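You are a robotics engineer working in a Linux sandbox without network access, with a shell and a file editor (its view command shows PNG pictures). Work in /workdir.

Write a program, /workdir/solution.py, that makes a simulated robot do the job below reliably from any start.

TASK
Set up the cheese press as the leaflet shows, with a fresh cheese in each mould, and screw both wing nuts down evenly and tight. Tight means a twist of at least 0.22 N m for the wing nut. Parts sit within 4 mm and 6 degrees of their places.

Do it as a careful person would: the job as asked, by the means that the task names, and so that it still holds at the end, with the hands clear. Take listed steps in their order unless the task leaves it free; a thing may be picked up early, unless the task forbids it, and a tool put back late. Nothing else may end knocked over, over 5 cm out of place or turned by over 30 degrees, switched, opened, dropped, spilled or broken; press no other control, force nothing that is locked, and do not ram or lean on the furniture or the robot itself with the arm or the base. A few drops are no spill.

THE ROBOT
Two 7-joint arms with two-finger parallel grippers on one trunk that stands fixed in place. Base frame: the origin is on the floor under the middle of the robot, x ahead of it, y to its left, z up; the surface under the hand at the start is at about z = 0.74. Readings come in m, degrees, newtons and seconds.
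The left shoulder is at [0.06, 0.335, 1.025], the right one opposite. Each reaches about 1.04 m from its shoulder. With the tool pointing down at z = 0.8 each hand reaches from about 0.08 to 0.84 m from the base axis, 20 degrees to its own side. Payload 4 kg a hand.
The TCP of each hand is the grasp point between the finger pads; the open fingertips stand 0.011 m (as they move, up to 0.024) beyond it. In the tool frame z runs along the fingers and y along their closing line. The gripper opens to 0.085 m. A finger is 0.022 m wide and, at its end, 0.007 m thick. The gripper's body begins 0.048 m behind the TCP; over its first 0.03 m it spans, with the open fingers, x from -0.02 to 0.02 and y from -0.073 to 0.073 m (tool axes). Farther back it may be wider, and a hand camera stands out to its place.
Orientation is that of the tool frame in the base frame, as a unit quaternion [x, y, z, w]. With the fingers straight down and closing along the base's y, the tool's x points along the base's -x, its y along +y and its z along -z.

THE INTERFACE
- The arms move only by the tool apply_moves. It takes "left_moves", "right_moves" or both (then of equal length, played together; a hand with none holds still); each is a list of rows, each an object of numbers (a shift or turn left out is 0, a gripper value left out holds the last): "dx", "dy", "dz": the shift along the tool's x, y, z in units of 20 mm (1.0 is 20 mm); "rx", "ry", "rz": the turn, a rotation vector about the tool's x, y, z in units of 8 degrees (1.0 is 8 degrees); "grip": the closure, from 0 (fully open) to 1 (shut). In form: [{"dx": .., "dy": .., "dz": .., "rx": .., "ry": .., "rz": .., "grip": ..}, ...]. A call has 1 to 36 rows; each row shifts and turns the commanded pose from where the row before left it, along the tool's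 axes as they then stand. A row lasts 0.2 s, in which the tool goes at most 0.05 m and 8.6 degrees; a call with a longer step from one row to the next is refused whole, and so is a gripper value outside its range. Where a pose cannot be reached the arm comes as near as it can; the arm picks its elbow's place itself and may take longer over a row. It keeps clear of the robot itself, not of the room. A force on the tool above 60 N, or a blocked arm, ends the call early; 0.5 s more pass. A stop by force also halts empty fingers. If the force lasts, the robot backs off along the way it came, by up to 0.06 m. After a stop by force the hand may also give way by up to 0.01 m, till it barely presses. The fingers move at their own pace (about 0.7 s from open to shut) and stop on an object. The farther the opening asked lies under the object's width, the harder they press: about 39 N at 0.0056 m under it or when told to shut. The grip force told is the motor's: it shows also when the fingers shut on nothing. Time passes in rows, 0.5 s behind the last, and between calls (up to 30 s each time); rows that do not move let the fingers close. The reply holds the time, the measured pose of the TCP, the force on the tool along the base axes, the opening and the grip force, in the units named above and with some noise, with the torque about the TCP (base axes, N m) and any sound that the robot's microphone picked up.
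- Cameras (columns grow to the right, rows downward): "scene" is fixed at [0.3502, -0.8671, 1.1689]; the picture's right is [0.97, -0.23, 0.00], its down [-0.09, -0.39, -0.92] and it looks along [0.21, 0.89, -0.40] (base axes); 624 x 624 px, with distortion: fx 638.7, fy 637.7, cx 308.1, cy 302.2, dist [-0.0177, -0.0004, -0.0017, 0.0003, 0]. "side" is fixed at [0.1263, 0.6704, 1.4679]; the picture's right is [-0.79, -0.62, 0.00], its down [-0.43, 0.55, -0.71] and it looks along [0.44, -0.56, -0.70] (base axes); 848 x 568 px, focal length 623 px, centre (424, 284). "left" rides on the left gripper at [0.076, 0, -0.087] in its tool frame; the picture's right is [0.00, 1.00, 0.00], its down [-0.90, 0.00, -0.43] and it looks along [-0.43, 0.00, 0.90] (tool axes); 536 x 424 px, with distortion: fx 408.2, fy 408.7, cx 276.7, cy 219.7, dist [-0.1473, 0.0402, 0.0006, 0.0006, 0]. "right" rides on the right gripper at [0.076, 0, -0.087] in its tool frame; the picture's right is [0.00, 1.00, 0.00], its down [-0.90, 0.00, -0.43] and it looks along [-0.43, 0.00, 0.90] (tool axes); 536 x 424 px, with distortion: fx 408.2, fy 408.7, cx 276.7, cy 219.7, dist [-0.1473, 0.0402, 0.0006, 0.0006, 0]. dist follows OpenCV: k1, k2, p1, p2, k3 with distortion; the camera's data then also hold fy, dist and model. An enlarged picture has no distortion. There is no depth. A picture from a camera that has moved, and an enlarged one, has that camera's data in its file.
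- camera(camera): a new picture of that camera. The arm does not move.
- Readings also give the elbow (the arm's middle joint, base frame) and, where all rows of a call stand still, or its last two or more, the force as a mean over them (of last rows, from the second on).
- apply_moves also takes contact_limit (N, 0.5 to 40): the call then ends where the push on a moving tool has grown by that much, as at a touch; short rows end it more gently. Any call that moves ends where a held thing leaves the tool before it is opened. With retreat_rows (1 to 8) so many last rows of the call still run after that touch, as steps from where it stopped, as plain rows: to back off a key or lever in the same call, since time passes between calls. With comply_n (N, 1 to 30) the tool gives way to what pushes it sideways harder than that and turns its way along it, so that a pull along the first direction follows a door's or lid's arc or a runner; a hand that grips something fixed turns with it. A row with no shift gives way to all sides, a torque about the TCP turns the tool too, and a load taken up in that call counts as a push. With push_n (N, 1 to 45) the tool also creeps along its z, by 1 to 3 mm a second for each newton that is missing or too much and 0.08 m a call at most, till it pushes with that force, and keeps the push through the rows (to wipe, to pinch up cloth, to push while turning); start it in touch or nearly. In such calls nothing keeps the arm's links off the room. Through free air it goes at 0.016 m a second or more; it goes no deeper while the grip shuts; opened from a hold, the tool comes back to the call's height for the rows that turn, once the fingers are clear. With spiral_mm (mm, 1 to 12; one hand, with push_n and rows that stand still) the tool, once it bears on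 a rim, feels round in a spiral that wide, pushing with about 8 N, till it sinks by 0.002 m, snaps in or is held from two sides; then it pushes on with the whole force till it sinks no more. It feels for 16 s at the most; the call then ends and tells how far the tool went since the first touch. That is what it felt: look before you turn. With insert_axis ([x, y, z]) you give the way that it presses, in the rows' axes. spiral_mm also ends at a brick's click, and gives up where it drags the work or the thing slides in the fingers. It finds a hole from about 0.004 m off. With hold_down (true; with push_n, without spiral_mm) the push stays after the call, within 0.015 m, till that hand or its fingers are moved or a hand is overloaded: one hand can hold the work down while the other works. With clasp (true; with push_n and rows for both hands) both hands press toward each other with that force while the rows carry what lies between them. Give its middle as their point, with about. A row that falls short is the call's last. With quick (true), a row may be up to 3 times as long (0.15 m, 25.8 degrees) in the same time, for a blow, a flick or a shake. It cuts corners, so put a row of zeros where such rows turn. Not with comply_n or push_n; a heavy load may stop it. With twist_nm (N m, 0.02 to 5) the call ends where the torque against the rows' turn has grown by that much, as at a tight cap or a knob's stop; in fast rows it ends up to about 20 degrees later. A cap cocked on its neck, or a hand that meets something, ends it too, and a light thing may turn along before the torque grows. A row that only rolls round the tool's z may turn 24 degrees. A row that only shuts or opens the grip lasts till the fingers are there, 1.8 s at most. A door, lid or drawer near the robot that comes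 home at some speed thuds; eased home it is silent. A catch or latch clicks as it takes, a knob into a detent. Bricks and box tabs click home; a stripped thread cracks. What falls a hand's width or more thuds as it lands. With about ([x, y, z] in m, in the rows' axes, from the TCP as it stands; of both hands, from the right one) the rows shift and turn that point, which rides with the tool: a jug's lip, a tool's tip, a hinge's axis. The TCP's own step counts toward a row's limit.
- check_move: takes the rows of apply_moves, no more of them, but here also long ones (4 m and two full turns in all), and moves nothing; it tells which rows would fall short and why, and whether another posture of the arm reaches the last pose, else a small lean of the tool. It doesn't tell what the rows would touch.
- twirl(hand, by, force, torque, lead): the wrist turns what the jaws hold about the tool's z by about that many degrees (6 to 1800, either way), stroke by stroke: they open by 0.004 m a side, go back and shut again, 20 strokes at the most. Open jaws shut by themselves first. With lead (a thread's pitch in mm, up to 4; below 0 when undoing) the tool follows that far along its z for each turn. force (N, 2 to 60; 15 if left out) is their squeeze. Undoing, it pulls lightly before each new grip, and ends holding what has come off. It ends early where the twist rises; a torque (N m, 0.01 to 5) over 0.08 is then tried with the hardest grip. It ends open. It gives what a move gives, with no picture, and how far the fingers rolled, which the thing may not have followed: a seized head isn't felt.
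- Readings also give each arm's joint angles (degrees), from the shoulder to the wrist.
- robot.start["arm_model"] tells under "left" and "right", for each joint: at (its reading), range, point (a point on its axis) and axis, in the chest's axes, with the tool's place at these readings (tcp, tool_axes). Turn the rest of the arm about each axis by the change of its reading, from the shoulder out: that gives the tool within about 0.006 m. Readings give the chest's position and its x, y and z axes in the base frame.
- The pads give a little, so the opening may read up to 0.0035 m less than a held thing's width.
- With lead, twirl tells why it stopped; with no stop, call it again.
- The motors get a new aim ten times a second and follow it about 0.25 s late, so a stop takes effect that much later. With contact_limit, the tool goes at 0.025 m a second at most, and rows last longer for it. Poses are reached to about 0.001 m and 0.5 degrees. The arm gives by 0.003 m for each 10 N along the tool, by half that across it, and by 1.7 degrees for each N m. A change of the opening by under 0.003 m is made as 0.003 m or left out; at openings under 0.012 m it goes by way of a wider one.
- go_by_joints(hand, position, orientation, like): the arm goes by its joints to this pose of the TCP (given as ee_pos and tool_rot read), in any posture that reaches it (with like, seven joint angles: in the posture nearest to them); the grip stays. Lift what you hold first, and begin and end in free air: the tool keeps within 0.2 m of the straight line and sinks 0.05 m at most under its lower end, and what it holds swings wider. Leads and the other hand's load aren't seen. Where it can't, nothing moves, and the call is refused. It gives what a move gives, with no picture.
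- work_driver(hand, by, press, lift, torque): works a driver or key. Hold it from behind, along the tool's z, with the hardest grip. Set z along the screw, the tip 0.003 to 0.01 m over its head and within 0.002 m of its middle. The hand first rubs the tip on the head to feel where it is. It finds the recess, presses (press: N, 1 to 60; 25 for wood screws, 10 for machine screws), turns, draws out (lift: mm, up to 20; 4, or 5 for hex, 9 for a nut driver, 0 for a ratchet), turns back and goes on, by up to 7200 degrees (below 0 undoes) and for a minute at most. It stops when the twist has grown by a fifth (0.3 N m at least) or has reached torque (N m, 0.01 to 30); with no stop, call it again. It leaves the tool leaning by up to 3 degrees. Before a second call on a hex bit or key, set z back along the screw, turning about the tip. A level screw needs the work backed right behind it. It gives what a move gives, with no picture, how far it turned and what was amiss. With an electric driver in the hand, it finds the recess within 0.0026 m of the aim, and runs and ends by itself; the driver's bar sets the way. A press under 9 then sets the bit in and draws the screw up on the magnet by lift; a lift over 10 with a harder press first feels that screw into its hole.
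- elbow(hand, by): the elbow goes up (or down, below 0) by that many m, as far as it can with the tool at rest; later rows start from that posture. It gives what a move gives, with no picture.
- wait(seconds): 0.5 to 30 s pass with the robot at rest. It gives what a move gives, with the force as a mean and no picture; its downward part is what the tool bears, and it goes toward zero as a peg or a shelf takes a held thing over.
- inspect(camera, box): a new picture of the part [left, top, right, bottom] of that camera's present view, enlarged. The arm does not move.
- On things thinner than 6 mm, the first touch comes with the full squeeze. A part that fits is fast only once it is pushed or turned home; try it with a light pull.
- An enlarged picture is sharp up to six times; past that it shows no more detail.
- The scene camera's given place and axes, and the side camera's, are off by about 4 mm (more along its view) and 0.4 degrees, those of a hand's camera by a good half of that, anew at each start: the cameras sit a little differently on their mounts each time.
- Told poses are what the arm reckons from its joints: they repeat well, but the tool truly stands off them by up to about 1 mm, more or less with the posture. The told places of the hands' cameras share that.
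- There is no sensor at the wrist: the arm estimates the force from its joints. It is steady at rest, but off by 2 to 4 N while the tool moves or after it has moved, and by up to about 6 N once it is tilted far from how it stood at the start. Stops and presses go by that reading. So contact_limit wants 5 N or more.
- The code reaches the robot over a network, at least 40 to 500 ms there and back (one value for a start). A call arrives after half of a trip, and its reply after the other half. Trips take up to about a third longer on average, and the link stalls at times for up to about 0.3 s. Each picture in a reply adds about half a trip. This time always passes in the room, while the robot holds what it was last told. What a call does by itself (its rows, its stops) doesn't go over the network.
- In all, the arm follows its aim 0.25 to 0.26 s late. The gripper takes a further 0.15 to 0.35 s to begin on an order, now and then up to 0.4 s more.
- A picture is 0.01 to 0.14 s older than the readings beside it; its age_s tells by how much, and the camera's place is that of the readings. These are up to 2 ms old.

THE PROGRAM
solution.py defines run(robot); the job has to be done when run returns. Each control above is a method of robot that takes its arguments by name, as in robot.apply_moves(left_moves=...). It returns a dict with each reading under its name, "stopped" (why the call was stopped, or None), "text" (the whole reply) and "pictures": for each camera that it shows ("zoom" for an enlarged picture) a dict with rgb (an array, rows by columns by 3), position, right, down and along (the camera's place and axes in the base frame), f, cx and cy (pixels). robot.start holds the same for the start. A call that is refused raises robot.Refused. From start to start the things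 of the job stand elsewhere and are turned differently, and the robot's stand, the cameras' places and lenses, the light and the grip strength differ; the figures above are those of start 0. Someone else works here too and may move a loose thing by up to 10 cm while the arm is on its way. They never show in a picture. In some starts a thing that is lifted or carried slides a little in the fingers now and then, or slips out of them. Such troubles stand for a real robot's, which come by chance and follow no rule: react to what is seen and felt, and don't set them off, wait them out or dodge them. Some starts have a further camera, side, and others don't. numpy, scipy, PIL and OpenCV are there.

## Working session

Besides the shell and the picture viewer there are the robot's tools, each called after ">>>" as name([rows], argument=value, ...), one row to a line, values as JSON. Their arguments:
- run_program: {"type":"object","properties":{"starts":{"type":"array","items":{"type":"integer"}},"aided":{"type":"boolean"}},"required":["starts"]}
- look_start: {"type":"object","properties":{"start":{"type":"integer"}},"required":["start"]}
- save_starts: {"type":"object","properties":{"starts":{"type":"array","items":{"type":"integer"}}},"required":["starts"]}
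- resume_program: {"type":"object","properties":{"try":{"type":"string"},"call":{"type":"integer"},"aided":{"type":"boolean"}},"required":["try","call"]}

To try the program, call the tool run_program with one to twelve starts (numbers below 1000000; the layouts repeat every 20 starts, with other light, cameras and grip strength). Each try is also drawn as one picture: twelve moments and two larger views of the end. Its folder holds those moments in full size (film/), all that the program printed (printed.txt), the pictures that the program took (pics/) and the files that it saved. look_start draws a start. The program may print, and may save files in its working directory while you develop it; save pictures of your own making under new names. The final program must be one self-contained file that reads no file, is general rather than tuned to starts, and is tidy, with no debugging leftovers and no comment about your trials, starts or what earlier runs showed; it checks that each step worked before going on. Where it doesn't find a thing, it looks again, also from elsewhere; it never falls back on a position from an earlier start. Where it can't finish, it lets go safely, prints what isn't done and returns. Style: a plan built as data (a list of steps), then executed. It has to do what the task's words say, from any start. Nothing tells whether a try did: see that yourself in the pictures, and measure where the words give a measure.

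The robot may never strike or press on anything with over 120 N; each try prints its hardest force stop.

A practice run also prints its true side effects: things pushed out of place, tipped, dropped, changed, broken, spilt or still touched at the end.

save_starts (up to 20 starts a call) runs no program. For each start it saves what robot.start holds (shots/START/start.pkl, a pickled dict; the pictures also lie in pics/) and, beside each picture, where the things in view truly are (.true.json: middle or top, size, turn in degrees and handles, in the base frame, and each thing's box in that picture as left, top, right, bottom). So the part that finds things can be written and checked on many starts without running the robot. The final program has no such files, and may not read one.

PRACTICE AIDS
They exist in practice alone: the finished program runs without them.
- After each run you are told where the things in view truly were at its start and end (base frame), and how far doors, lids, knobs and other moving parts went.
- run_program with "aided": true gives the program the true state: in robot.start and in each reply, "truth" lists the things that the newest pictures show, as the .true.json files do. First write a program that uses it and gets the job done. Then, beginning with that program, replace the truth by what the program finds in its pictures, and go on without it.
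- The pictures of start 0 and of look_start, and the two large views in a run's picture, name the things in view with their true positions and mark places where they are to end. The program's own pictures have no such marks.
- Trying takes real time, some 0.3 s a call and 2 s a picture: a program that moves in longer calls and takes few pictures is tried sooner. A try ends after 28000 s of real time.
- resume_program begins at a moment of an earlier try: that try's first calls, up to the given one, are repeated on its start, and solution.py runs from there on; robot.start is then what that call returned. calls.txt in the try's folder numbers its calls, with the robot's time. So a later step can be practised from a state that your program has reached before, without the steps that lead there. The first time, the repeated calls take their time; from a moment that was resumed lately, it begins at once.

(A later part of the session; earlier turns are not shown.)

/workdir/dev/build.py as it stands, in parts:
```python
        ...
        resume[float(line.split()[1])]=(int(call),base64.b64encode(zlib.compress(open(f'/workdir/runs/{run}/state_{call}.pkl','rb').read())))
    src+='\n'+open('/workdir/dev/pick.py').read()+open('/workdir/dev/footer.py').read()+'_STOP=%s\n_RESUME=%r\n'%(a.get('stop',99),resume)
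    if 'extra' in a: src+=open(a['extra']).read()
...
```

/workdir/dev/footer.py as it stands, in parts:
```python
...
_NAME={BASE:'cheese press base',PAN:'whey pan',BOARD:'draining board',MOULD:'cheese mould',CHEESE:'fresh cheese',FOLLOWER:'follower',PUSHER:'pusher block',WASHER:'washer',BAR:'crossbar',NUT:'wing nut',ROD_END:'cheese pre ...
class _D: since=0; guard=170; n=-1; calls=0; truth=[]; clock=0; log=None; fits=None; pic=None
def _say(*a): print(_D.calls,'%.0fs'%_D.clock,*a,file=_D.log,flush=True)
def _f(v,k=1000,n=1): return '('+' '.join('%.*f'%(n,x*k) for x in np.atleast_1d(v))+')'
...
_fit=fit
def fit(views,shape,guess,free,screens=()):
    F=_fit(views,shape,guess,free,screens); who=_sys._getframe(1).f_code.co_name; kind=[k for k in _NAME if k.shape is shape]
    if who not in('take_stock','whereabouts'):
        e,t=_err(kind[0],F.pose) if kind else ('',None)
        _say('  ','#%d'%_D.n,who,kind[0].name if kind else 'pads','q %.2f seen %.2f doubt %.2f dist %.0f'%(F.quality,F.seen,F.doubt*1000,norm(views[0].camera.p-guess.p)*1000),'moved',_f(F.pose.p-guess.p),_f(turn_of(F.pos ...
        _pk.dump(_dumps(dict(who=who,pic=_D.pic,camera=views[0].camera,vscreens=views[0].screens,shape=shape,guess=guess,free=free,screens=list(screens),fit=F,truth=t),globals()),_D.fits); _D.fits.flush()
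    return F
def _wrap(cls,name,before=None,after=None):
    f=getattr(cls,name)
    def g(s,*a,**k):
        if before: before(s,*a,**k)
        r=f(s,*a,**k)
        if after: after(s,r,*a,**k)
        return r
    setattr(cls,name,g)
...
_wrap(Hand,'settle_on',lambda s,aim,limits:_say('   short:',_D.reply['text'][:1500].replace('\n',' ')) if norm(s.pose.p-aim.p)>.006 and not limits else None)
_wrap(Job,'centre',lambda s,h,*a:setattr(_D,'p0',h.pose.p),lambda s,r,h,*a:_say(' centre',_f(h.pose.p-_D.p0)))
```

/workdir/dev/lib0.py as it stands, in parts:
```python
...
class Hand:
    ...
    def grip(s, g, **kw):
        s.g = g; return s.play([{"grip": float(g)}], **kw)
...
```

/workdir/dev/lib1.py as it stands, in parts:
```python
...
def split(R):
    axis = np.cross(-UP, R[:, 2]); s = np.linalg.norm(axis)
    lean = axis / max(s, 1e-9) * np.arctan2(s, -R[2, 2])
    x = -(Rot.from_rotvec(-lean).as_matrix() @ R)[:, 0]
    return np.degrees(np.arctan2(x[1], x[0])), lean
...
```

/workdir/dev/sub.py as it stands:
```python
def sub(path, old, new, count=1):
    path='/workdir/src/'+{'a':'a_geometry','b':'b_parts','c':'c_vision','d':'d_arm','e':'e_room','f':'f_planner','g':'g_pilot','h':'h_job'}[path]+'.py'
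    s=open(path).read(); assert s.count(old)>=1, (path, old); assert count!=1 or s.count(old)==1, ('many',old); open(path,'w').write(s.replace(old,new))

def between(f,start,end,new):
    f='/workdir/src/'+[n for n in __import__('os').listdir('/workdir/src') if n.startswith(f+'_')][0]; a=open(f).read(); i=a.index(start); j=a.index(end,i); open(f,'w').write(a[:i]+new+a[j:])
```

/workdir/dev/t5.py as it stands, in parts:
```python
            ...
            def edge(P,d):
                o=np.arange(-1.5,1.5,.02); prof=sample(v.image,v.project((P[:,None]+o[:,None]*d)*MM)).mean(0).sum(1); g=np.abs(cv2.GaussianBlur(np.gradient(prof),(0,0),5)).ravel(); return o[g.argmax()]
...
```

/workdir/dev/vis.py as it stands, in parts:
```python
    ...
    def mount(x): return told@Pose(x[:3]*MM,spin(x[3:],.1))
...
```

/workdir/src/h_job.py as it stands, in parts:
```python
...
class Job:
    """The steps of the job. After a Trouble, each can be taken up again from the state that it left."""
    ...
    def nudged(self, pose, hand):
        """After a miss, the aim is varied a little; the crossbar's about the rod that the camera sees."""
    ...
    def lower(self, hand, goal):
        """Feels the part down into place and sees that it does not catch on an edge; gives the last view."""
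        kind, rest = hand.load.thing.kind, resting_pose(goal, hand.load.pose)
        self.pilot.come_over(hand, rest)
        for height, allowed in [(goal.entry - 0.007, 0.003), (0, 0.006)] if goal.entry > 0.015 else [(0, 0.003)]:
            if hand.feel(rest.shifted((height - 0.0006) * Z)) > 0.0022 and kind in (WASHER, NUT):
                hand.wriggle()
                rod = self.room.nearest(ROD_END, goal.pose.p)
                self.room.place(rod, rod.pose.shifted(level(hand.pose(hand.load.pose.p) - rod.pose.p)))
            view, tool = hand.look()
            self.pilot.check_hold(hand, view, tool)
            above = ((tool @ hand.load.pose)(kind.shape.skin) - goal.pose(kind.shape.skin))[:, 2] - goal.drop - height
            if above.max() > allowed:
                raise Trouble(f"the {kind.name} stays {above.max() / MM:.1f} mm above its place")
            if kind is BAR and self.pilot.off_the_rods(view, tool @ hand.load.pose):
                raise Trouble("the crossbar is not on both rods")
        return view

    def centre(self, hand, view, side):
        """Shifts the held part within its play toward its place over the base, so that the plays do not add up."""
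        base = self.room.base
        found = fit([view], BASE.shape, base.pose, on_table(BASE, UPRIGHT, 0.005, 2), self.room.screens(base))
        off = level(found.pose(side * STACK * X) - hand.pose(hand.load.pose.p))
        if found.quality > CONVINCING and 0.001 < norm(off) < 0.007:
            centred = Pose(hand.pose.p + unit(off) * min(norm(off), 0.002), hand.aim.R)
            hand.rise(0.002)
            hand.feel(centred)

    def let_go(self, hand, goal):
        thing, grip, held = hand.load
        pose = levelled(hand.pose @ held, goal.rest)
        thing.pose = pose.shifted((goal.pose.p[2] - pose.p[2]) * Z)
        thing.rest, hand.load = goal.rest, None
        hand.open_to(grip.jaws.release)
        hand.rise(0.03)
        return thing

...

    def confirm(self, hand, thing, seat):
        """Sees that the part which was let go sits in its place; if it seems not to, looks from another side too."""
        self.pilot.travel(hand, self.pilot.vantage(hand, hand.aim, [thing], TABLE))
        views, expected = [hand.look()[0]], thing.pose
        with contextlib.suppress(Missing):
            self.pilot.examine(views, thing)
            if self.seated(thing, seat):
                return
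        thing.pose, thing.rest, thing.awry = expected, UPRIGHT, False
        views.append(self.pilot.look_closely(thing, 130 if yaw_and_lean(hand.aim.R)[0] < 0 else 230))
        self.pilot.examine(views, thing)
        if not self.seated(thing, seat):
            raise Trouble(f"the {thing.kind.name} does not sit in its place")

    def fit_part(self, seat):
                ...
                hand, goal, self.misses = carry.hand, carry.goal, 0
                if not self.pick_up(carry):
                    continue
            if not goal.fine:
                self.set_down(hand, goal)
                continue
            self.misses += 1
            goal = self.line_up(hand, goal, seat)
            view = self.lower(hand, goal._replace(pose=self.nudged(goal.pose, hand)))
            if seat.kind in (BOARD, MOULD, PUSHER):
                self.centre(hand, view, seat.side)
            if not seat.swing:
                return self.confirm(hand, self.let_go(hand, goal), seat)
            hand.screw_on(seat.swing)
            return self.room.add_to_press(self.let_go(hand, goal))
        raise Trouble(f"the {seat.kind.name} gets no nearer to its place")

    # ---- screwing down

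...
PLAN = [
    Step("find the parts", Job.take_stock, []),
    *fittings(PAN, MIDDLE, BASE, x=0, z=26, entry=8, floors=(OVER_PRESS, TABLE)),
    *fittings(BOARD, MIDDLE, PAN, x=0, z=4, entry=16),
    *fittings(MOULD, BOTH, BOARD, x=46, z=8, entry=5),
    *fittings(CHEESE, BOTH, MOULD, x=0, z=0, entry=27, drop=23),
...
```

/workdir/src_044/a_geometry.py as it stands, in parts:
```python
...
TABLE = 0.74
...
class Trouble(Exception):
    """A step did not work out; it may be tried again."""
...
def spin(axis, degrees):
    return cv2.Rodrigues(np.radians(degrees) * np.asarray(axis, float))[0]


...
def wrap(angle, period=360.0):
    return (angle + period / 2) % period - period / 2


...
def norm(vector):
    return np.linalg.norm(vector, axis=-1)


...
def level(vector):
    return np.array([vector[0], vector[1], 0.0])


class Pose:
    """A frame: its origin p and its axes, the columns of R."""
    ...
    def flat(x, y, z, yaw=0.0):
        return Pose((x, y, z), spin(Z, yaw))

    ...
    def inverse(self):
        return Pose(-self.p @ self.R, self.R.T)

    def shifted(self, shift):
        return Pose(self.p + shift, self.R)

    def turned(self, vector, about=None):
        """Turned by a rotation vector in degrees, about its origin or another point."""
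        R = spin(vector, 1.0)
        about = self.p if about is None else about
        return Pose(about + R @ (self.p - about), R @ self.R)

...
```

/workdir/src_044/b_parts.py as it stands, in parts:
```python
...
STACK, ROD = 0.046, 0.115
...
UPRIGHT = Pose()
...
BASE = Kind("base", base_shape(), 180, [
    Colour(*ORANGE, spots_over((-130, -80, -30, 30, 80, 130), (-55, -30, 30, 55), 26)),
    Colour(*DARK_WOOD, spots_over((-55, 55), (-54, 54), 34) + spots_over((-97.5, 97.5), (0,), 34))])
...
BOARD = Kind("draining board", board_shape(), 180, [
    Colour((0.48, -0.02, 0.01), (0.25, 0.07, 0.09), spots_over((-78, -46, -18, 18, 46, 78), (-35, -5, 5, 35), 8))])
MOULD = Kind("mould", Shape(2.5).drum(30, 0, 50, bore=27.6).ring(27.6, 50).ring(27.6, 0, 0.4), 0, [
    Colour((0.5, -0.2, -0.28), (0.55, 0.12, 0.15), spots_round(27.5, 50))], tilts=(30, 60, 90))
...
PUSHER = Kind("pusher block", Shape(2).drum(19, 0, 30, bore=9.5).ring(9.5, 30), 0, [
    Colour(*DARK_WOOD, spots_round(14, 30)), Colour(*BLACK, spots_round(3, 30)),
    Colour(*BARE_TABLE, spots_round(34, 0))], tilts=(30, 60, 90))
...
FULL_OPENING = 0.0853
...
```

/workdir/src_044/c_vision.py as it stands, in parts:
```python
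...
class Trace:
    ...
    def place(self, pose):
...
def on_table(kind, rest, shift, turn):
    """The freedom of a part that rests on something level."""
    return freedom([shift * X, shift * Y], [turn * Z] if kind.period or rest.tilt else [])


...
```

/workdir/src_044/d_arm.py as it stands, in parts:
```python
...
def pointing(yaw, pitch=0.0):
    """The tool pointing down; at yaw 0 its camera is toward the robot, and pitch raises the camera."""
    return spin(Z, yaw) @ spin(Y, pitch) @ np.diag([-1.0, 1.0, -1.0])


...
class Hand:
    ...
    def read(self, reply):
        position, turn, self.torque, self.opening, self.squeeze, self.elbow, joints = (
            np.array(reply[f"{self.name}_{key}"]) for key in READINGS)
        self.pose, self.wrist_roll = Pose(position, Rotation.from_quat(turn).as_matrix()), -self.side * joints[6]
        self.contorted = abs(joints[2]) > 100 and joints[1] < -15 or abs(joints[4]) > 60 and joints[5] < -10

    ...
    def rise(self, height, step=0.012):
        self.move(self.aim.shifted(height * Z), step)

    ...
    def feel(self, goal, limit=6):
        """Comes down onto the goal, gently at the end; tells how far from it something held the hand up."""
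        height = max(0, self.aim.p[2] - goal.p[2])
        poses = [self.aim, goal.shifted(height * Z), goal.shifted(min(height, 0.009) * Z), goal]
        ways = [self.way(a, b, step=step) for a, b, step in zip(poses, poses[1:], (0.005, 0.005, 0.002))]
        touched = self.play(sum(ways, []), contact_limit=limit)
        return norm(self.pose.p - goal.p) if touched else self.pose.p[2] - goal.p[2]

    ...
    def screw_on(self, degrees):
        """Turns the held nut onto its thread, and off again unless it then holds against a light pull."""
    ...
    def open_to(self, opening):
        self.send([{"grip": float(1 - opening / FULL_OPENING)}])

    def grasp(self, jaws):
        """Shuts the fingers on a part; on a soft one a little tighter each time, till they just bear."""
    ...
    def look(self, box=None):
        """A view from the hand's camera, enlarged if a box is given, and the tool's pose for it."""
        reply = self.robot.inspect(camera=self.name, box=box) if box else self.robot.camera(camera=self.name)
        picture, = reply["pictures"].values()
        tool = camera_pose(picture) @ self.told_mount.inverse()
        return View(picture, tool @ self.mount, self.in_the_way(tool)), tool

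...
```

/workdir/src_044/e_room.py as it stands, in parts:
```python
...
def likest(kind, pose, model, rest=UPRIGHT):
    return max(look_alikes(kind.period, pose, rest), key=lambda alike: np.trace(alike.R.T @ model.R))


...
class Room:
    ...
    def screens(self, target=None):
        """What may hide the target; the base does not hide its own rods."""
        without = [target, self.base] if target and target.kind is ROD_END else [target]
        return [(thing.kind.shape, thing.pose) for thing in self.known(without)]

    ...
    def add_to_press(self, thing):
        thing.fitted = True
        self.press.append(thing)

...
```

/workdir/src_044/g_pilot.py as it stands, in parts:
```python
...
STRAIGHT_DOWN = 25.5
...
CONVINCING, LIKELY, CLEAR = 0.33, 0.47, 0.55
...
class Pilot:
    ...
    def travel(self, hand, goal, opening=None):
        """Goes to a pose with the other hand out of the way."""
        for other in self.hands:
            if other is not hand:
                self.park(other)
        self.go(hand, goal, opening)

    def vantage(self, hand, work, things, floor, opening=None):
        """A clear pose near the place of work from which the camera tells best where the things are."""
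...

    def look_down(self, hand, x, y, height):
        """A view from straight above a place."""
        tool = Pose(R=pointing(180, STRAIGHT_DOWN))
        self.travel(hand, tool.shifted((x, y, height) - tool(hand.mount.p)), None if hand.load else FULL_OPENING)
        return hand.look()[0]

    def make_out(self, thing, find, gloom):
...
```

```bash
cd /workdir; cat > /tmp/e3.py <<'EOF'
exec(open('/workdir/dev/sub.py').read())
sub('g','''    def look_down(self, hand, x, y, height):
        """A view from straight above a place."""
        tool = Pose(R=pointing(180, STRAIGHT_DOWN))
        self.travel(hand, tool.shifted((x, y, height) - tool(hand.mount.p)), None if hand.load else FULL_OPENING)
        return hand.look()[0]
''','''    def look_down(self, hand, x, y, height, yaw=180, opening=FULL_OPENING):
        """A view from straight above a place."""
        tool = Pose(R=pointing(yaw, STRAIGHT_DOWN))
        self.travel(hand, tool.shifted((x, y, height) - tool(hand.mount.p)), None if hand.load else opening)
        return hand.look()[0]

    def amiss(self, hand, thing, side):
        """The shift and the turn that a part lacks to its place over the base, from one view of both."""
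        base, kind = self.room.base, thing.kind
        view = self.look_down(hand, *base.pose(0.06 * Y)[:2], 1.08, base.pose.yaw + 90, None)
        press = fit([view], BASE.shape, base.pose, on_table(BASE, UPRIGHT, 0.005, 2), self.room.screens(base))
        part = fit([view], kind.shape, thing.pose, on_table(kind, UPRIGHT, 0.006, 4), self.room.screens(thing))
        if min(press.quality, part.quality) < CONVINCING:
            return np.zeros(3), 0.0
        turn = wrap(press.pose.yaw - part.pose.yaw, kind.period) if kind.period else 0.0
        return level(press.pose(side * STACK * X) - part.pose.p), turn
''')
sub('h','''catch on an edge; gives the last view."""''','''catch on an edge."""''')
sub('h','''                raise Trouble("the crossbar is not on both rods")
        return view
''','''                raise Trouble("the crossbar is not on both rods")
''')
between('h','    def centre(self, hand, view, side):','    def let_go(','''    def centre(self, hand, thing, side, tool, jaws):
        """Takes a part again at the pose where it was let go, and shifts it within its play to its place
        over the base, so that the plays of the parts do not add up."""
        for _ in range(3):
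            shift, turn = self.pilot.amiss(hand, thing, side)
            if not 0.0014 < norm(shift) + STACK * np.radians(abs(turn)) < 0.009:
                return
            self.pilot.travel(hand, tool.shifted(0.03 * Z), jaws.release)
            if hand.feel(tool) < 0.002 and hand.grasp(jaws):
                hand.rise(0.002)
                hand.feel(tool.turned(turn * Z, thing.pose.p).shifted(shift))
                moved = Pose(tool.p + level(hand.pose.p - tool.p), spin(Z, turn) @ tool.R)
                thing.pose, tool = moved @ tool.inverse() @ thing.pose, moved
            hand.open_to(jaws.release)
            hand.rise(0.03)

''')
sub('h','''    def confirm(self, hand, thing, seat):''','''    def confirm(self, hand, thing, seat, tool):''')
sub('h','self.pilot.vantage(hand, hand.aim, [thing], TABLE))\n        views, expected','self.pilot.vantage(hand, tool.shifted(0.03 * Z), [thing], TABLE))\n        views, expected')
between('h','            view = self.lower(hand','        raise Trouble(f"the {seat.kind.name} gets no nearer','''            self.lower(hand, goal._replace(pose=self.nudged(goal.pose, hand)))
            if seat.swing:
                hand.screw_on(seat.swing)
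                return self.room.add_to_press(self.let_go(hand, goal))
            tool, jaws = Pose(hand.pose.p, hand.aim.R), hand.load.grip.jaws
            thing = self.let_go(hand, goal)
            if seat.kind in (BOARD, MOULD, PUSHER):
                self.centre(hand, thing, seat.side, tool, jaws)
            return self.confirm(hand, thing, seat, tool)
''')
s=open('/workdir/dev/footer.py').read().split('\n')
s=[l for l in s if not l.startswith("_wrap(Job,'centre'")]
s.append('''def _trueoff(kind,side):
    B=[t for t in _D.truth if t['name']=='cheese press base']; T=[t for t in _D.truth if t['name']==_NAME[kind]]
    if not(B and T): return ''
    b=likest(BASE,Pose.flat(*B[0]['centre'][:2],TABLE,B[0]['yaw']),Pose(R=spin(Z,90))); p=b(side*STACK*X); t=min(T,key=lambda t:norm(level(p-t['centre'])))
    return 'true'+_f((p-t['centre'])[:2])+(' %.0f'%wrap(b.yaw-t['yaw'],180) if kind.period else '')
_wrap(Pilot,'amiss',None,lambda s,r,h,thing,side:_say(' AMISS',thing.kind.name,side,h.name,_f(r[0][:2]),'%.1f'%r[1],_trueoff(thing.kind,side)))
''')
open('/workdir/dev/footer.py','w').write('\n'.join(s))
EOF
python /tmp/e3.py; cat > dev/x5.py <<'EOF'
def _audit(job,r,step,*a):
    if step in PLAN and PLAN.index(step) in (4,10):
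        base=job.room.base
        for hand,z in ((job.hands[0],1.08),(job.hands[1],1.08),(job.hands[1],1.16)):
            view=job.pilot.look_down(hand,*base.pose(0.06*Y)[:2],z,base.pose.yaw+90,None)
            P=_fit([view],BASE.shape,base.pose,on_table(BASE,UPRIGHT,.005,2),job.room.screens(base)); out=[]
            for kind,side in [(BOARD,0),(MOULD,-1),(MOULD,1)]+[(PUSHER,-1),(PUSHER,1)]*(PLAN.index(step)==10):
                t=job.room.part(kind,side); F=_fit([view],kind.shape,t.pose,on_table(kind,UPRIGHT,.006,4),job.room.screens(t))
                out.append('%s %s q%.2f %s'%(kind.name[:3],_f((P.pose(side*STACK*X)-F.pose.p)[:2]),F.quality,_trueoff(kind,side)))
            _say(' AUDIT',hand.name[0],z,'q%.2f'%P.quality,' | '.join(out))
_perform=Job.perform
def _perform2(job,step,*a):
    try: r=_perform(job,step,*a)
    except _Stop:
        _audit(job,None,step); raise
    _audit(job,r,step); return r
Job.perform=_perform2
EOF
python dev/build.py stop=10 extra=dev/x5.py; awk 'length>120{print FILENAME": "FNR}' src/*.py; grep -n "def turned" -A8 src/a_geometry.py
```

```text
83:    def turned(self, vector, about=None):
84-        """Turned by a rotation vector in degrees, about its origin or another point."""
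85-        R = spin(vector, 1.0)
86-        about = self.p if about is None else about
87-        return Pose(about + R @ (self.p - about), R @ self.R)
88-
89-    @property
90-    def yaw(self):
91-        return bearing(self.R[:, 0])
```

>>> run_program(starts=[112,113,118,103], aided=true)

```text
start 112: the program ran to its end; ended at 551 s after 277 calls; force stops 0; side effects: none; picture: runs/045_start112/film.png
truly, at the start (base frame, m): cheese press base middle [0.62, -0.03, 0.819], turned -90.0 degrees; whey pan middle [0.464, 0.071, 0.75], turned -85.0 degrees; draining board middle [0.454, -0.137, 0.758], turned -80.0 degrees; cheese mould middle [0.465, 0.233, 0.765], turned -165.0 degrees; fresh cheese middle [0.644, 0.266, 0.762], turned 10.0 degrees; follower middle [0.587, 0.188, 0.755], turned -14.0 degrees; pusher block middle [0.587, -0.416, 0.755], turned -102.0 degrees; washer middle [0.598, -0.277, 0.759], turned -110.0 degrees; cheese mould middle [0.452, 0.349, 0.765], turned -102.0 degrees; fresh cheese middle [0.764, 0.363, 0.762], turned 33.0 degrees; follower middle [0.759, -0.063, 0.755], turned -136.0 degrees; pusher block middle [0.42, -0.343, 0.755], turned 115.0 degrees; washer middle [0.581, -0.324, 0.759], turned -110.0 degrees; crossbar middle [0.858, -0.287, 0.75], turned 178.0 degrees; wing nut middle [0.625, -0.475, 0.749], turned -169.0 degrees; wing nut middle [0.511, -0.323, 0.749], turned -80.0 degrees
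truly, at the end (base frame, m): cheese press base middle [0.62, -0.03, 0.819], turned -90.0 degrees; whey pan middle [0.62, -0.031, 0.776], turned -90.0 degrees; draining board middle [0.621, -0.03, 0.788], turned -89.0 degrees; cheese mould middle [0.62, -0.076, 0.803], turned 166.0 degrees; fresh cheese middle [0.62, -0.078, 0.8], turned -65.0 degrees; follower middle [0.62, -0.076, 0.837], turned -75.0 degrees; pusher block middle [0.621, 0.016, 0.849], turned -56.0 degrees; washer middle [0.598, -0.277, 0.759], turned -110.0 degrees; cheese mould middle [0.621, 0.015, 0.803], turned -118.0 degrees; fresh cheese middle [0.621, 0.015, 0.8], turned 19.0 degrees; follower middle [0.621, 0.016, 0.837], turned -91.0 degrees; pusher block middle [0.62, -0.076, 0.849], turned 160.0 degrees; washer middle [0.581, -0.324, 0.759], turned -110.0 degrees; crossbar middle [0.858, -0.287, 0.75], turned 178.0 degrees; wing nut middle [0.625, -0.475, 0.749], turned -169.0 degrees; wing nut middle [0.511, -0.323, 0.749], turned -80.0 degrees

start 113: the program ran to its end; ended at 698 s after 303 calls; force stops 0; side effects: none; picture: runs/045_start113/film.png
truly, at the start (base frame, m): cheese press base middle [0.615, 0.049, 0.819], turned -90.0 degrees; whey pan middle [0.447, 0.128, 0.75], turned -88.0 degrees; draining board middle [0.447, -0.106, 0.758], turned -96.0 degrees; cheese mould middle [0.736, 0.399, 0.765], turned -167.0 degrees; fresh cheese middle [0.544, 0.279, 0.762], turned 57.0 degrees; follower middle [0.655, 0.289, 0.755], turned 101.0 degrees; pusher block middle [0.452, -0.409, 0.755], turned 58.0 degrees; washer middle [0.57, -0.188, 0.759], turned -75.0 degrees; cheese mould middle [0.465, 0.371, 0.765], turned 175.0 degrees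; fresh cheese middle [0.761, 0.192, 0.762], turned -80.0 degrees; follower middle [0.571, 0.425, 0.755], turned 126.0 degrees; pusher block middle [0.671, -0.139, 0.755], turned 56.0 degrees; washer middle [0.583, -0.236, 0.759], turned -75.0 degrees; crossbar middle [0.753, -0.042, 0.75], turned -91.0 degrees; wing nut middle [0.493, -0.314, 0.749], turned -98.0 degrees; wing nut middle [0.7, -0.261, 0.749], turned -33.0 degrees
truly, at the end (base frame, m): cheese press base middle [0.615, 0.049, 0.819], turned -90.0 degrees; whey pan middle [0.615, 0.051, 0.776], turned -90.0 degrees; draining board middle [0.615, 0.05, 0.788], turned -90.0 degrees; cheese mould middle [0.615, 0.095, 0.803], turned -134.0 degrees; fresh cheese middle [0.615, 0.004, 0.8], turned 13.0 degrees; follower middle [0.615, 0.003, 0.837], turned 59.0 degrees; pusher block middle [0.614, 0.096, 0.849], turned 165.0 degrees; washer middle [0.57, -0.188, 0.759], turned -75.0 degrees; cheese mould middle [0.614, 0.004, 0.803], turned 115.0 degrees; fresh cheese middle [0.615, 0.095, 0.8], turned -122.0 degrees; follower middle [0.615, 0.095, 0.837], turned 103.0 degrees; pusher block middle [0.615, 0.003, 0.849], turned 92.0 degrees; washer middle [0.583, -0.236, 0.759], turned -75.0 degrees; crossbar middle [0.753, -0.042, 0.75], turned -91.0 degrees; wing nut middle [0.493, -0.314, 0.749], turned -98.0 degrees; wing nut middle [0.7, -0.261, 0.749], turned -33.0 degrees
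fit the left follower: the follower is not where it was

start 118: the program ran to its end; ended at 528 s after 240 calls; force stops 0; side effects: none; picture: runs/045_start118/film.png
truly, at the start (base frame, m): cheese press base middle [0.697, 0.06, 0.819], turned 109.0 degrees; whey pan middle [0.516, 0.045, 0.75], turned -87.0 degrees; draining board middle [0.511, -0.173, 0.758], turned -99.0 degrees; cheese mould middle [0.467, 0.277, 0.765], turned 154.0 degrees; fresh cheese middle [0.725, 0.374, 0.762], turned -69.0 degrees; follower middle [0.641, 0.387, 0.755], turned 163.0 degrees; pusher block middle [0.543, -0.369, 0.755], turned -25.0 degrees; washer middle [0.754, -0.157, 0.759], turned -126.0 degrees; cheese mould middle [0.591, 0.291, 0.765], turned 129.0 degrees; fresh cheese middle [0.494, 0.383, 0.762], turned 1.0 degrees; follower middle [0.72, 0.275, 0.755], turned -35.0 degrees; pusher block middle [0.544, -0.46, 0.755], turned 151.0 degrees; washer middle [0.724, -0.198, 0.759], turned -126.0 degrees; crossbar middle [0.761, -0.397, 0.75], turned 82.0 degrees; wing nut middle [0.855, -0.226, 0.749], turned -105.0 degrees; wing nut middle [0.648, -0.393, 0.749], turned 53.0 degrees
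truly, at the end (base frame, m): cheese press base middle [0.697, 0.06, 0.819], turned 109.0 degrees; whey pan middle [0.697, 0.061, 0.776], turned -71.0 degrees; draining board middle [0.697, 0.061, 0.788], turned -71.0 degrees; cheese mould middle [0.681, 0.105, 0.803], turned 97.0 degrees; fresh cheese middle [0.712, 0.017, 0.8], turned 115.0 degrees; follower middle [0.682, 0.104, 0.837], turned -45.0 degrees; pusher block middle [0.682, 0.103, 0.849], turned 38.0 degrees; washer middle [0.754, -0.157, 0.759], turned -126.0 degrees; cheese mould middle [0.712, 0.016, 0.803], turned 103.0 degrees; fresh cheese middle [0.68, 0.106, 0.8], turned 169.0 degrees; follower middle [0.712, 0.016, 0.837], turned -79.0 degrees; pusher block middle [0.713, 0.017, 0.849], turned -177.0 degrees; washer middle [0.724, -0.198, 0.759], turned -126.0 degrees; crossbar middle [0.761, -0.397, 0.75], turned 82.0 degrees; wing nut middle [0.855, -0.226, 0.749], turned -105.0 degrees; wing nut middle [0.648, -0.393, 0.749], turned 53.0 degrees

start 103: the program ran to its end; ended at 346 s after 178 calls; force stops 0; side effects: none; picture: runs/045_start103/film.png
truly, at the start (base frame, m): cheese press base middle [0.645, 0.058, 0.819], turned -104.0 degrees; whey pan middle [0.466, 0.171, 0.75], turned -89.0 degrees; draining board middle [0.478, -0.038, 0.758], turned -92.0 degrees; cheese mould middle [0.473, 0.335, 0.765], turned 106.0 degrees; fresh cheese middle [0.566, 0.324, 0.762], turned 105.0 degrees; follower middle [0.707, 0.281, 0.755], turned 134.0 degrees; pusher block middle [0.498, -0.275, 0.755], turned 63.0 degrees; washer middle [0.58, -0.184, 0.759], turned -104.0 degrees; cheese mould middle [0.411, 0.478, 0.765], turned -75.0 degrees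; fresh cheese middle [0.552, 0.467, 0.762], turned -109.0 degrees; follower middle [0.718, 0.431, 0.755], turned -52.0 degrees; pusher block middle [0.484, -0.176, 0.755], turned -62.0 degrees; washer middle [0.568, -0.233, 0.759], turned -104.0 degrees; crossbar middle [0.528, -0.377, 0.75], turned -9.0 degrees; wing nut middle [0.816, -0.134, 0.749], turned -77.0 degrees; wing nut middle [0.751, -0.188, 0.749], turned -75.0 degrees
truly, at the end (base frame, m): cheese press base middle [0.645, 0.058, 0.819], turned -104.0 degrees; whey pan middle [0.644, 0.058, 0.776], turned -104.0 degrees; draining board middle [0.431, 0.05, 0.758], turned -97.0 degrees; cheese mould middle [0.473, 0.335, 0.765], turned 106.0 degrees; fresh cheese middle [0.566, 0.324, 0.762], turned 105.0 degrees; follower middle [0.707, 0.281, 0.755], turned 134.0 degrees; pusher block middle [0.498, -0.275, 0.755], turned 63.0 degrees; washer middle [0.58, -0.184, 0.759], turned -104.0 degrees; cheese mould middle [0.411, 0.478, 0.765], turned -75.0 degrees; fresh cheese middle [0.552, 0.467, 0.762], turned -109.0 degrees; follower middle [0.718, 0.431, 0.755], turned -52.0 degrees; pusher block middle [0.484, -0.176, 0.755], turned -62.0 degrees; washer middle [0.568, -0.233, 0.759], turned -104.0 degrees; crossbar middle [0.528, -0.377, 0.75], turned -9.0 degrees; wing nut middle [0.816, -0.134, 0.749], turned -77.0 degrees; wing nut middle [0.751, -0.188, 0.749], turned -75.0 degrees
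fit the draining board: the draining board stays 4.3 mm above its place
fit the draining board: the draining board stays 4.2 mm above its place
fit the draining board: the draining board stays 4.1 mm above its place
fit the draining board: the draining board stays 4.7 mm above its place
fit the draining board: the draining board stays 4.7 mm above its place
fit the draining board: the draining board stays 5.1 mm above its place
fit the draining board: the draining board stays 5.3 mm above its place
fit the draining board: the draining board stays 4.9 mm above its place
fit the draining board: the draining board stays 4.4 mm above its place
fit the draining board: the draining board stays 3.9 mm above its place
fit the draining board: the draining board stays 3.4 mm above its place
fit the draining board: the draining board stays 3.4 mm above its place
fit the draining board: the draining board stays 5.0 mm above its place
fit the draining board: the draining board stays 5.6 mm above its place
fit the draining board: the draining board stays 5.3 mm above its place
fit the draining board: the draining board stays 5.2 mm above its place
Giving up: it went wrong 16 times. Not done: fit the draining board; fit the right mould; fit the left mould; fit the right cheese; fit the left cheese; fit the right follower; fit the left follower; fit the right pusher block; fit the left pusher block; fit the crossbar; fit the right washer; fit the left washer; fit the right wing nut; fit the left wing nut; run the right wing nut down; run the left wing nut down; draw both nuts snug; tighten both nuts; take the hands away
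```

```bash
cd /workdir; for s in 112 113 118; do echo == $s; grep -E "AMISS|AUDIT" runs/045_start$s/log.txt | cut -c1-260; done
```

```text
== 112
66 153s  AMISS draining board 0 right (2.4 3.0) -0.1 true(2.0 3.0) 0
76 171s  AMISS draining board 0 right (-0.6 -0.3) -0.6 true(-1.0 0.0) -1
94 209s  AMISS mould -1 left (-0.9 -0.6) 0.0 true(-1.0 0.0)
111 244s  AMISS mould 1 left (1.4 1.1) 0.0 true(1.0 0.0)
121 264s  AMISS mould 1 left (0.3 -0.6) 0.0 true(0.0 -1.0)
125 274s  AUDIT l 1.08 q0.52 dra (-0.9 -0.5) q0.55 true(0.0 0.0) -1 | mou (-0.7 -0.7) q0.59 true(-1.0 0.0) | mou (0.3 -0.7) q0.58 true(0.0 -1.0)
128 283s  AUDIT r 1.08 q0.54 dra (-0.4 -0.3) q0.55 true(0.0 0.0) -1 | mou (-0.9 -0.4) q0.58 true(-1.0 0.0) | mou (0.2 -0.6) q0.59 true(0.0 -1.0)
130 285s  AUDIT r 1.16 q0.59 dra (-1.0 -0.2) q0.56 true(0.0 0.0) -1 | mou (-0.9 -0.1) q0.53 true(-1.0 0.0) | mou (0.1 -0.3) q0.58 true(0.0 -1.0)
218 440s  AMISS pusher block -1 right (-0.7 1.3) 0.0 true(-1.0 2.0)
228 458s  AMISS pusher block -1 right (-0.3 -0.6) 0.0 true(0.0 0.0)
247 492s  AMISS pusher block 1 right (-1.8 2.2) 0.0 true(-2.0 2.0)
257 509s  AMISS pusher block 1 right (-1.6 1.5) 0.0 true(-1.0 1.0)
267 527s  AMISS pusher block 1 right (-0.6 -0.3) 0.0 true(-1.0 0.0)
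272 539s  AUDIT l 1.08 q0.49 dra (-1.3 -0.1) q0.59 true(-1.0 0.0) -1 | mou (-0.3 0.1) q0.78 true(0.0 0.0) | mou (-1.1 0.9) q0.76 true(-1.0 1.0) | pus (0.1 -0.6) q0.74 true(0.0 0.0) | pus (-0.3 -0.1) q0.72 true(-1.0 0.0)
275 548s  AUDIT r 1.08 q0.54 dra (-1.1 0.1) q0.59 true(-1.0 0.0) -1 | mou (-0.4 0.4) q0.79 true(0.0 0.0) | mou (-1.1 1.0) q0.73 true(-1.0 1.0) | pus (-0.3 -0.3) q0.71 true(0.0 0.0) | pus (-0.6 -0.1) q0.76 true(-1.0 0.0)
277 551s  AUDIT r 1.16 q0.59 dra (-1.2 0.2) q0.58 true(-1.0 0.0) -1 | mou (-0.3 0.5) q0.79 true(0.0 0.0) | mou (-1.0 1.2) q0.72 true(-1.0 1.0) | pus (-0.2 -0.1) q0.67 true(0.0 0.0) | pus (-0.6 -0.0) q0.73 true(-1.0 0.0)
== 113
91 227s  AMISS draining board 0 right (0.7 1.3) -0.2 true(0.0 0.0) 0
101 246s  AMISS draining board 0 right (0.8 2.4) -0.3 true(0.0 -1.0) 0
111 265s  AMISS draining board 0 right (-2.6 -2.9) -0.1 true(-2.0 -3.0) 0
137 320s  AMISS mould -1 left (0.8 -0.6) 0.0 true(1.0 -1.0)
154 361s  AMISS mould 1 left (1.6 0.6) 0.0 true(2.0 0.0)
164 381s  AMISS mould 1 left (-0.1 0.2) 0.0 true(0.0 0.0)
168 390s  AUDIT l 1.08 q0.55 dra (0.5 -0.0) q0.53 true(0.0 -1.0) 0 | mou (0.4 -1.1) q0.57 true(1.0 -1.0) | mou (-0.2 0.2) q0.62 true(0.0 0.0)
171 399s  AUDIT r 1.08 q0.55 dra (0.5 0.8) q0.51 true(0.0 -1.0) 0 | mou (0.2 -0.6) q0.42 true(1.0 -1.0) | mou (-0.3 0.6) q0.51 true(0.0 0.0)
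173 402s  AUDIT r 1.16 q0.57 dra (0.5 0.5) q0.55 true(0.0 -1.0) 0 | mou (-3.7 -0.7) q0.38 true(1.0 -1.0) | mou (-0.5 0.3) q0.46 true(0.0 0.0)
264 615s  AMISS pusher block -1 right (-0.7 0.5) 0.0 true(0.0 0.0)
283 654s  AMISS pusher block 1 right (-0.8 1.6) 0.0 true(0.0 1.0)
293 673s  AMISS pusher block 1 right (0.2 -0.1) 0.0 true(1.0 -1.0)
298 686s  AUDIT l 1.08 q0.56 dra (0.6 0.1) q0.52 true(0.0 -1.0) 0 | mou (0.1 -1.0) q0.77 true(1.0 -1.0) | mou (-0.4 -0.0) q0.81 true(0.0 0.0) | pus (-0.6 -0.2) q0.73 true(0.0 0.0) | pus (0.3 -0.6) q0.76 true(1.0 -1.0)
301 695s  AUDIT r 1.08 q0.55 dra (0.4 0.2) q0.56 true(0.0 -1.0) 0 | mou (-0.3 -0.6) q0.64 true(1.0 -1.0) | mou (-0.5 0.3) q0.71 true(0.0 0.0) | pus (-0.8 0.6) q0.58 true(0.0 0.0) | pus (0.2 -0.2) q0.67 true(1.0 -1.0)
303 698s  AUDIT r 1.16 q0.57 dra (0.4 1.0) q0.56 true(0.0 -1.0) 0 | mou (-0.3 -0.6) q0.66 true(1.0 -1.0) | mou (-0.6 0.3) q0.66 true(0.0 0.0) | pus (-0.6 0.6) q0.62 true(0.0 0.0) | pus (0.3 -0.1) q0.65 true(1.0 -1.0)
== 118
67 169s  AMISS draining board 0 left (0.8 -0.4) 0.6 true(1.0 -1.0) 0
84 206s  AMISS mould -1 left (2.1 -0.1) 0.0 true(2.0 -0.5)
94 225s  AMISS mould -1 left (-0.5 -0.1) 0.0 true(-1.0 -0.5)
110 259s  AMISS mould 1 left (0.3 -1.1) 0.0 true(1.0 -1.5)
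114 270s  AUDIT l 1.08 q0.62 dra (0.5 -0.2) q0.63 true(0.0 -1.0) 0 | mou (-0.2 -0.3) q0.51 true(-1.0 -0.5) | mou (0.2 -1.1) q0.47 true(1.0 -1.5)
117 278s  AUDIT r 1.08 q0.59 dra (0.6 -0.1) q0.64 true(0.0 -1.0) 0 | mou (-0.2 -0.3) q0.56 true(-1.0 -0.5) | mou (0.4 -0.9) q0.53 true(1.0 -1.5)
119 281s  AUDIT r 1.16 q0.62 dra (0.7 -0.1) q0.64 true(0.0 -1.0) 0 | mou (-0.1 -0.3) q0.54 true(-1.0 -0.5) | mou (0.2 -1.1) q0.51 true(1.0 -1.5)
201 450s  AMISS pusher block -1 right (0.0 1.4) 0.0 true(-0.0 1.5)
211 467s  AMISS pusher block -1 right (-0.3 0.2) 0.0 true(-1.0 -0.5)
230 502s  AMISS pusher block 1 right (-0.0 0.2) 0.0 true(0.0 0.5)
235 516s  AUDIT l 1.08 q0.59 dra (0.6 -0.3) q0.69 true(0.0 -1.0) 0 | mou (-0.2 0.3) q0.74 true(-0.0 0.5) | mou (0.5 -1.0) q0.73 true(1.0 -1.5) | pus (-0.1 0.2) q0.77 true(-1.0 -0.5) | pus (0.1 0.2) q0.75 true(0.0 0.5)
238 525s  AUDIT r 1.08 q0.57 dra (0.6 -0.2) q0.66 true(0.0 -1.0) 0 | mou (-0.2 0.3) q0.78 true(-0.0 0.5) | mou (0.5 -1.0) q0.77 true(1.0 -1.5) | pus (-0.3 0.2) q0.76 true(-1.0 -0.5) | pus (-0.0 0.3) q0.76 true(0.0 0.5)
240 528s  AUDIT r 1.16 q0.63 dra (0.7 -0.1) q0.63 true(0.0 -1.0) 0 | mou (-0.2 0.3) q0.76 true(-0.0 0.5) | mou (0.5 -0.9) q0.76 true(1.0 -1.5) | pus (-0.2 0.2) q0.76 true(-1.0 -0.5) | pus (0.0 0.3) q0.77 true(0.0 0.5)
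```

```bash
cd /workdir; r=045_start103; grep -E "pads|calibrate" runs/$r/log.txt | cut -c1-150; n=$(grep -n "DONE 1 " runs/$r/log.txt | head -1 | cut -d: -f1); sed -n "$((n-8)),+120p" runs/$r/log.txt | awk '/check_hold/{c++; if(c%3!=1) next} {print}' | cut -c1-190 | sed 's/draining board/board/; s/seen.*dist/d/'
```

```text
3 3s    #0 calibrate pads q 0.89 seen 0.55 doubt 0.36 dist 117 moved (1.8 2.7 -5.9) (0.0 0.0 0.0) 
5 4s    #1 calibrate pads q 0.88 seen 0.86 doubt 0.26 dist 117 moved (2.1 2.7 -6.1) (0.0 0.0 0.0) 
8 6s    #2 calibrate pads q 0.92 seen 0.61 doubt 0.31 dist 114 moved (1.1 -0.3 -2.3) (0.0 0.0 0.0) 
10 8s    #3 calibrate pads q 0.93 seen 0.97 doubt 0.22 dist 114 moved (1.3 -0.3 -2.4) (0.0 0.0 0.0) 
41 104s    feel off (0.2 0.1 0.4) rot (-0.2 -0.1 0.0) F [1.6 0.8 2. ]
42 104s    #15 check_hold whey pan q 0.64 d 154 moved (-0.2 -0.8 0.4) (0.4 -0.1 -0.1) err(-0.6 0.7 -0.6) dyaw 0.1 tilt 0.4/1
46 109s    #16 examine whey pan q 0.63 d 176 moved (0.2 1.0 -0.8) (0.3 0.4 0.1) err(-0.3 0.9 -0.8) dyaw 0.2 tilt 0.5/0
46 109s    #16 examine whey pan q 0.51 d 176 moved (0.1 0.9 0.0) (0.0 0.0 -0.0) err(-0.4 0.8 0.0) dyaw 0.1 tilt 0.0/0
46 109s    #16 locate whey pan q 0.51 d 176 moved (0.1 0.9 0.0) (0.0 0.0 -0.0) err(-0.4 0.8 0.0) dyaw 0.1 tilt 0.0/0
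46 109s    #16 locate whey pan q 0.51 d 176 moved (0.1 0.9 0.0) (0.0 0.0 -0.0) err(-0.4 0.8 0.0) dyaw 0.1 tilt 0.0/0
46 109s DONE 1 fit the whey pan cpu 48
46 109s  pick board left cost 0.1 (478 -37 781) yaw 148 lean 0 -> (646 59 811) yaw 136 lean 0 fine
48 113s    #17 locate board q 0.45 d 182 moved (-0.6 0.1 0.0) (0.0 0.0 0.0) err(-1.0 0.8 -0.5) dyaw 0.3 tilt 0.0/0
48 113s    #17 locate board q 0.45 d 182 moved (-0.7 0.1 0.0) (0.0 0.0 0.0) err(-1.0 0.8 -0.5) dyaw 0.3 tilt 0.0/0
49 117s    feel off (-0.3 0.5 0.0) rot (0.1 -0.1 -0.1) F [ 2.2 -0.1  0.2]
52 121s    held 0.0133 34.8
54 125s    #18 check_hold board q 0.44 d 144 moved (0.2 -0.1 -1.2) (-0.0 -0.0 -4.5) err(-1.1 0.1 -1.5) dyaw -0.2 tilt 0.1/0
54 125s    #18 locate whey pan q 0.62 d 158 moved (-2.4 -4.4 0.0) (0.0 0.0 -0.0) err(-2.8 -3.6 0.0) dyaw 0.1 tilt 0.0/0
56 130s    feel off (1.2 0.5 3.0) rot (-0.5 0.3 0.3) F [ 4.4 -0.8  3.8]
57 130s    #19 check_hold board q 0.51 d 144 moved (0.4 -0.3 1.0) (-0.3 -0.3 -1.2) err(-0.3 -0.4 -0.3) dyaw -0.9 tilt 0.7/2
57 130s TROUBLE Trouble the board stays 4.3 mm above its place
60 134s    #20 check_hold board q 0.54 d 143 moved (0.0 0.0 -1.0) (-0.8 -1.0 -0.1) err(-1.2 0.3 -1.4) dyaw -0.2 tilt 1.4/1
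60 134s    #20 locate whey pan q 0.60 d 158 moved (-0.3 -0.3 0.0) (0.0 0.0 -0.0) err(-2.2 -3.8 0.0) dyaw 0.0 tilt 0.0/0
62 140s    feel off (1.2 0.4 2.8) rot (-0.9 0.2 0.2) F [ 2.9 -1.   4.5]
63 140s    #21 check_hold board q 0.48 d 144 moved (0.4 -0.3 0.9) (-0.1 -0.2 -1.4) err(-0.8 0.3 -0.6) dyaw -1.1 tilt 0.8/3
63 140s TROUBLE Trouble the board stays 4.2 mm above its place
66 144s    #22 check_hold board q 0.52 d 143 moved (-0.2 0.1 -1.2) (-0.5 -0.6 0.5) err(-1.4 -0.1 -1.9) dyaw 0.3 tilt 1.0/1
66 144s    #22 locate whey pan q 0.63 d 167 moved (-1.5 -3.0 0.0) (0.0 0.0 -0.1) err(-2.6 -6.9 0.0) dyaw -0.1 tilt 0.0/0
67 148s    feel off (0.6 0.2 3.1) rot (-0.7 0.4 -0.1) F [ 3.  -0.5  3.5]
68 148s    #23 check_hold board q 0.45 d 144 moved (0.2 -0.4 0.3) (-0.2 -0.3 -0.6) err(-1.6 -0.2 -1.8) dyaw -0.7 tilt 0.9/2
68 148s TROUBLE Trouble the board stays 4.1 mm above its place
71 152s    #24 check_hold board q 0.51 d 144 moved (0.1 0.2 -0.5) (-0.4 -0.5 0.2) err(-1.4 0.2 -2.8) dyaw -0.0 tilt 0.8/1
71 152s    #24 locate whey pan q 0.62 d 167 moved (0.0 -0.7 0.0) (0.0 0.0 -0.2) err(-3.6 -7.6 0.0) dyaw -0.3 tilt 0.0/0
72 155s    stop stopped in row 10 (left hand): CONTACT F [3.5, -0.3, 2.6] Tz 0.02
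72 155s    feel off (0.0 0.0 3.8) rot (-0.6 0.1 0.4) F [ 3.5 -0.3  2.6]
73 155s    #25 check_hold board q 0.47 d 144 moved (0.1 -0.3 -0.0) (-0.2 -0.3 -0.2) err(-1.0 0.1 -2.2) dyaw -0.1 tilt 0.8/2
73 155s TROUBLE Trouble the board stays 4.7 mm above its place
76 162s    #26 check_hold board q 0.51 d 144 moved (0.1 0.1 0.1) (-0.0 -0.0 0.0) err(-1.4 -0.2 -2.2) dyaw 0.0 tilt 3.1/3
77 166s    feel off (-0.2 0.6 0.2) rot (0.0 0.1 -0.2) F [ 2.5 -0.9 -1.3]
79 169s  pick board left cost 0.0 (430 51 781) yaw 142 lean 0 -> (641 50 811) yaw 136 lean 0 fine
81 171s    #27 locate board q 0.45 d 182 moved (0.2 0.3 0.0) (0.0 0.0 0.4) err(-1.1 -0.1 -0.5) dyaw -0.4 tilt 0.0/0
81 171s    #27 locate board q 0.45 d 182 moved (0.2 0.3 0.0) (0.0 0.0 0.4) err(-1.1 -0.1 -0.5) dyaw -0.4 tilt 0.0/0
82 175s    feel off (-0.1 0.2 0.2) rot (0.0 0.1 -0.3) F [ 2.9 -1.1  2.3]
85 179s    held 0.0133 35.1
87 184s    #28 check_hold board q 0.42 d 144 moved (0.6 -0.4 -0.9) (-0.1 -0.1 -4.3) err(-1.1 0.9 -1.2) dyaw 0.6 tilt 0.2/0
87 184s    #28 locate whey pan q 0.59 d 159 moved (-1.8 -3.9 0.0) (0.0 0.0 0.1) err(-4.4 -11.5 0.0) dyaw -0.2 tilt 0.0/0
89 190s    feel off (1.0 0.2 3.6) rot (-0.3 0.1 0.1) F [3.5 1.4 3.9]
90 190s    #29 check_hold board q 0.46 d 144 moved (0.3 -0.4 0.6) (-0.4 -0.5 -1.4) err(-1.2 -0.5 -1.1) dyaw -0.4 tilt 0.8/2
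90 190s TROUBLE Trouble the board stays 4.7 mm above its place
93 194s    #30 check_hold board q 0.54 d 144 moved (-0.4 0.2 -0.4) (0.2 0.3 -0.1) err(-0.7 -0.2 -1.5) dyaw -0.4 tilt 0.5/0
93 194s    #30 locate whey pan q 0.62 d 167 moved (-0.3 -3.1 0.0) (0.0 0.0 -0.0) err(-4.8 -14.7 0.0) dyaw -0.2 tilt 0.0/0
94 198s    stop stopped in row 11 (left hand): CONTACT F [2.9, 0.8, -0.5] Tz 0.04
94 198s    feel off (-0.0 -0.1 4.8) rot (-0.2 -0.2 -0.2) F [ 2.9  0.8 -0.5]
95 198s    #31 check_hold board q 0.52 d 144 moved (0.7 -0.4 0.6) (-0.2 -0.2 -1.1) err(-1.4 0.2 -1.9) dyaw -0.4 tilt 0.4/0
95 198s TROUBLE Trouble the board stays 5.1 mm above its place
98 202s    #32 check_hold board q 0.53 d 143 moved (-0.0 0.0 0.2) (0.1 0.1 0.0) err(-1.5 0.7 -2.3) dyaw 0.0 tilt 0.6/1
98 202s    #32 locate whey pan q 0.62 d 167 moved (-0.7 -3.0 0.0) (0.0 0.0 0.0) err(-5.5 -17.7 0.0) dyaw -0.2 tilt 0.0/0
99 205s    feel off (0.6 -0.1 3.9) rot (-0.6 -0.0 0.3) F [1.5 0.1 4.6]
100 205s    #33 check_hold board q 0.54 d 143 moved (0.3 -0.2 0.8) (-0.1 -0.1 -0.5) err(-1.4 0.2 -1.3) dyaw -0.4 tilt 0.6/2
100 205s TROUBLE Trouble the board stays 5.3 mm above its place
103 209s    #34 check_hold board q 0.51 d 142 moved (-0.2 0.1 -0.7) (-0.2 -0.3 0.3) err(-1.7 0.4 -2.1) dyaw 0.2 tilt 0.2/0
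103 209s    #34 locate whey pan q 0.60 d 166 moved (0.3 2.0 0.0) (0.0 0.0 -0.0) err(-5.2 -15.7 0.0) dyaw -0.2 tilt 0.0/0
104 213s    stop stopped in row 11 (left hand): CONTACT F [1.3, -1.2, 1.6] Tz -0.02
104 213s    feel off (0.6 -0.2 4.5) rot (-0.2 0.1 -0.1) F [ 1.3 -1.2  1.6]
105 213s    #35 check_hold board q 0.51 d 143 moved (0.2 -0.4 -0.1) (-0.6 -0.8 -0.6) err(-1.0 -0.0 -1.9) dyaw 0.1 tilt 0.9/1
105 213s TROUBLE Trouble the board stays 4.9 mm above its place
108 219s    #36 check_hold board q 0.55 d 143 moved (0.0 0.1 0.2) (0.0 0.1 0.2) err(-0.6 -0.1 -2.4) dyaw 0.2 tilt 1.3/1
109 224s    feel off (-0.4 0.6 0.1) rot (0.0 -0.4 -0.0) F [ 1.  -0.6  0.9]
111 226s  pick board left cost 0.0 (430 51 781) yaw 142 lean 0 -> (639 42 811) yaw 136 lean 0 fine
113 229s    #37 locate board q 0.46 d 182 moved (-0.0 0.4 0.0) (0.0 0.0 0.2) err(-0.2 -0.0 -0.5) dyaw 0.3 tilt 0.0/0
113 229s    #37 locate board q 0.46 d 182 moved (-0.0 0.4 0.0) (0.0 0.0 0.2) err(-0.2 -0.0 -0.5) dyaw 0.3 tilt 0.0/0
114 233s    feel off (-0.0 0.3 -0.4) rot (0.1 0.2 0.2) F [ 3.8 -1.9  1.4]
117 236s    held 0.0133 35.2
119 240s    #38 check_hold board q 0.26 d 143 moved (1.2 -0.6 -1.4) (-0.2 -0.3 -2.2) err(-0.5 0.1 5.1) dyaw 4.9 tilt 0.6/0
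119 240s    #38 locate whey pan q 0.58 d 158 moved (-0.9 -2.8 0.0) (0.0 0.0 0.1) err(-6.1 -18.5 0.0) dyaw -0.2 tilt 0.0/0
121 245s    feel off (0.5 0.8 2.3) rot (-0.4 0.2 0.1) F [3.  1.  1.7]
122 245s    #39 check_hold board q 0.43 d 150 moved (0.5 -1.0 1.6) (-0.4 -0.5 -1.4) err(-0.7 0.4 -0.2) dyaw -0.6 tilt 0.6/3
122 245s TROUBLE Trouble the board stays 4.4 mm above its place
125 249s    #40 check_hold board q 0.46 d 148 moved (-0.1 0.0 -0.3) (-0.0 -0.1 0.8) err(-1.0 0.2 -1.0) dyaw -0.5 tilt 0.1/2
125 249s    #40 locate whey pan q 0.58 d 173 moved (1.1 4.4 0.0) (0.0 0.0 -0.0) err(-5.0 -14.1 0.0) dyaw -0.2 tilt 0.0/0
126 253s    feel off (1.1 1.2 2.7) rot (-0.6 0.3 0.2) F [1.5 1.4 3.2]
```

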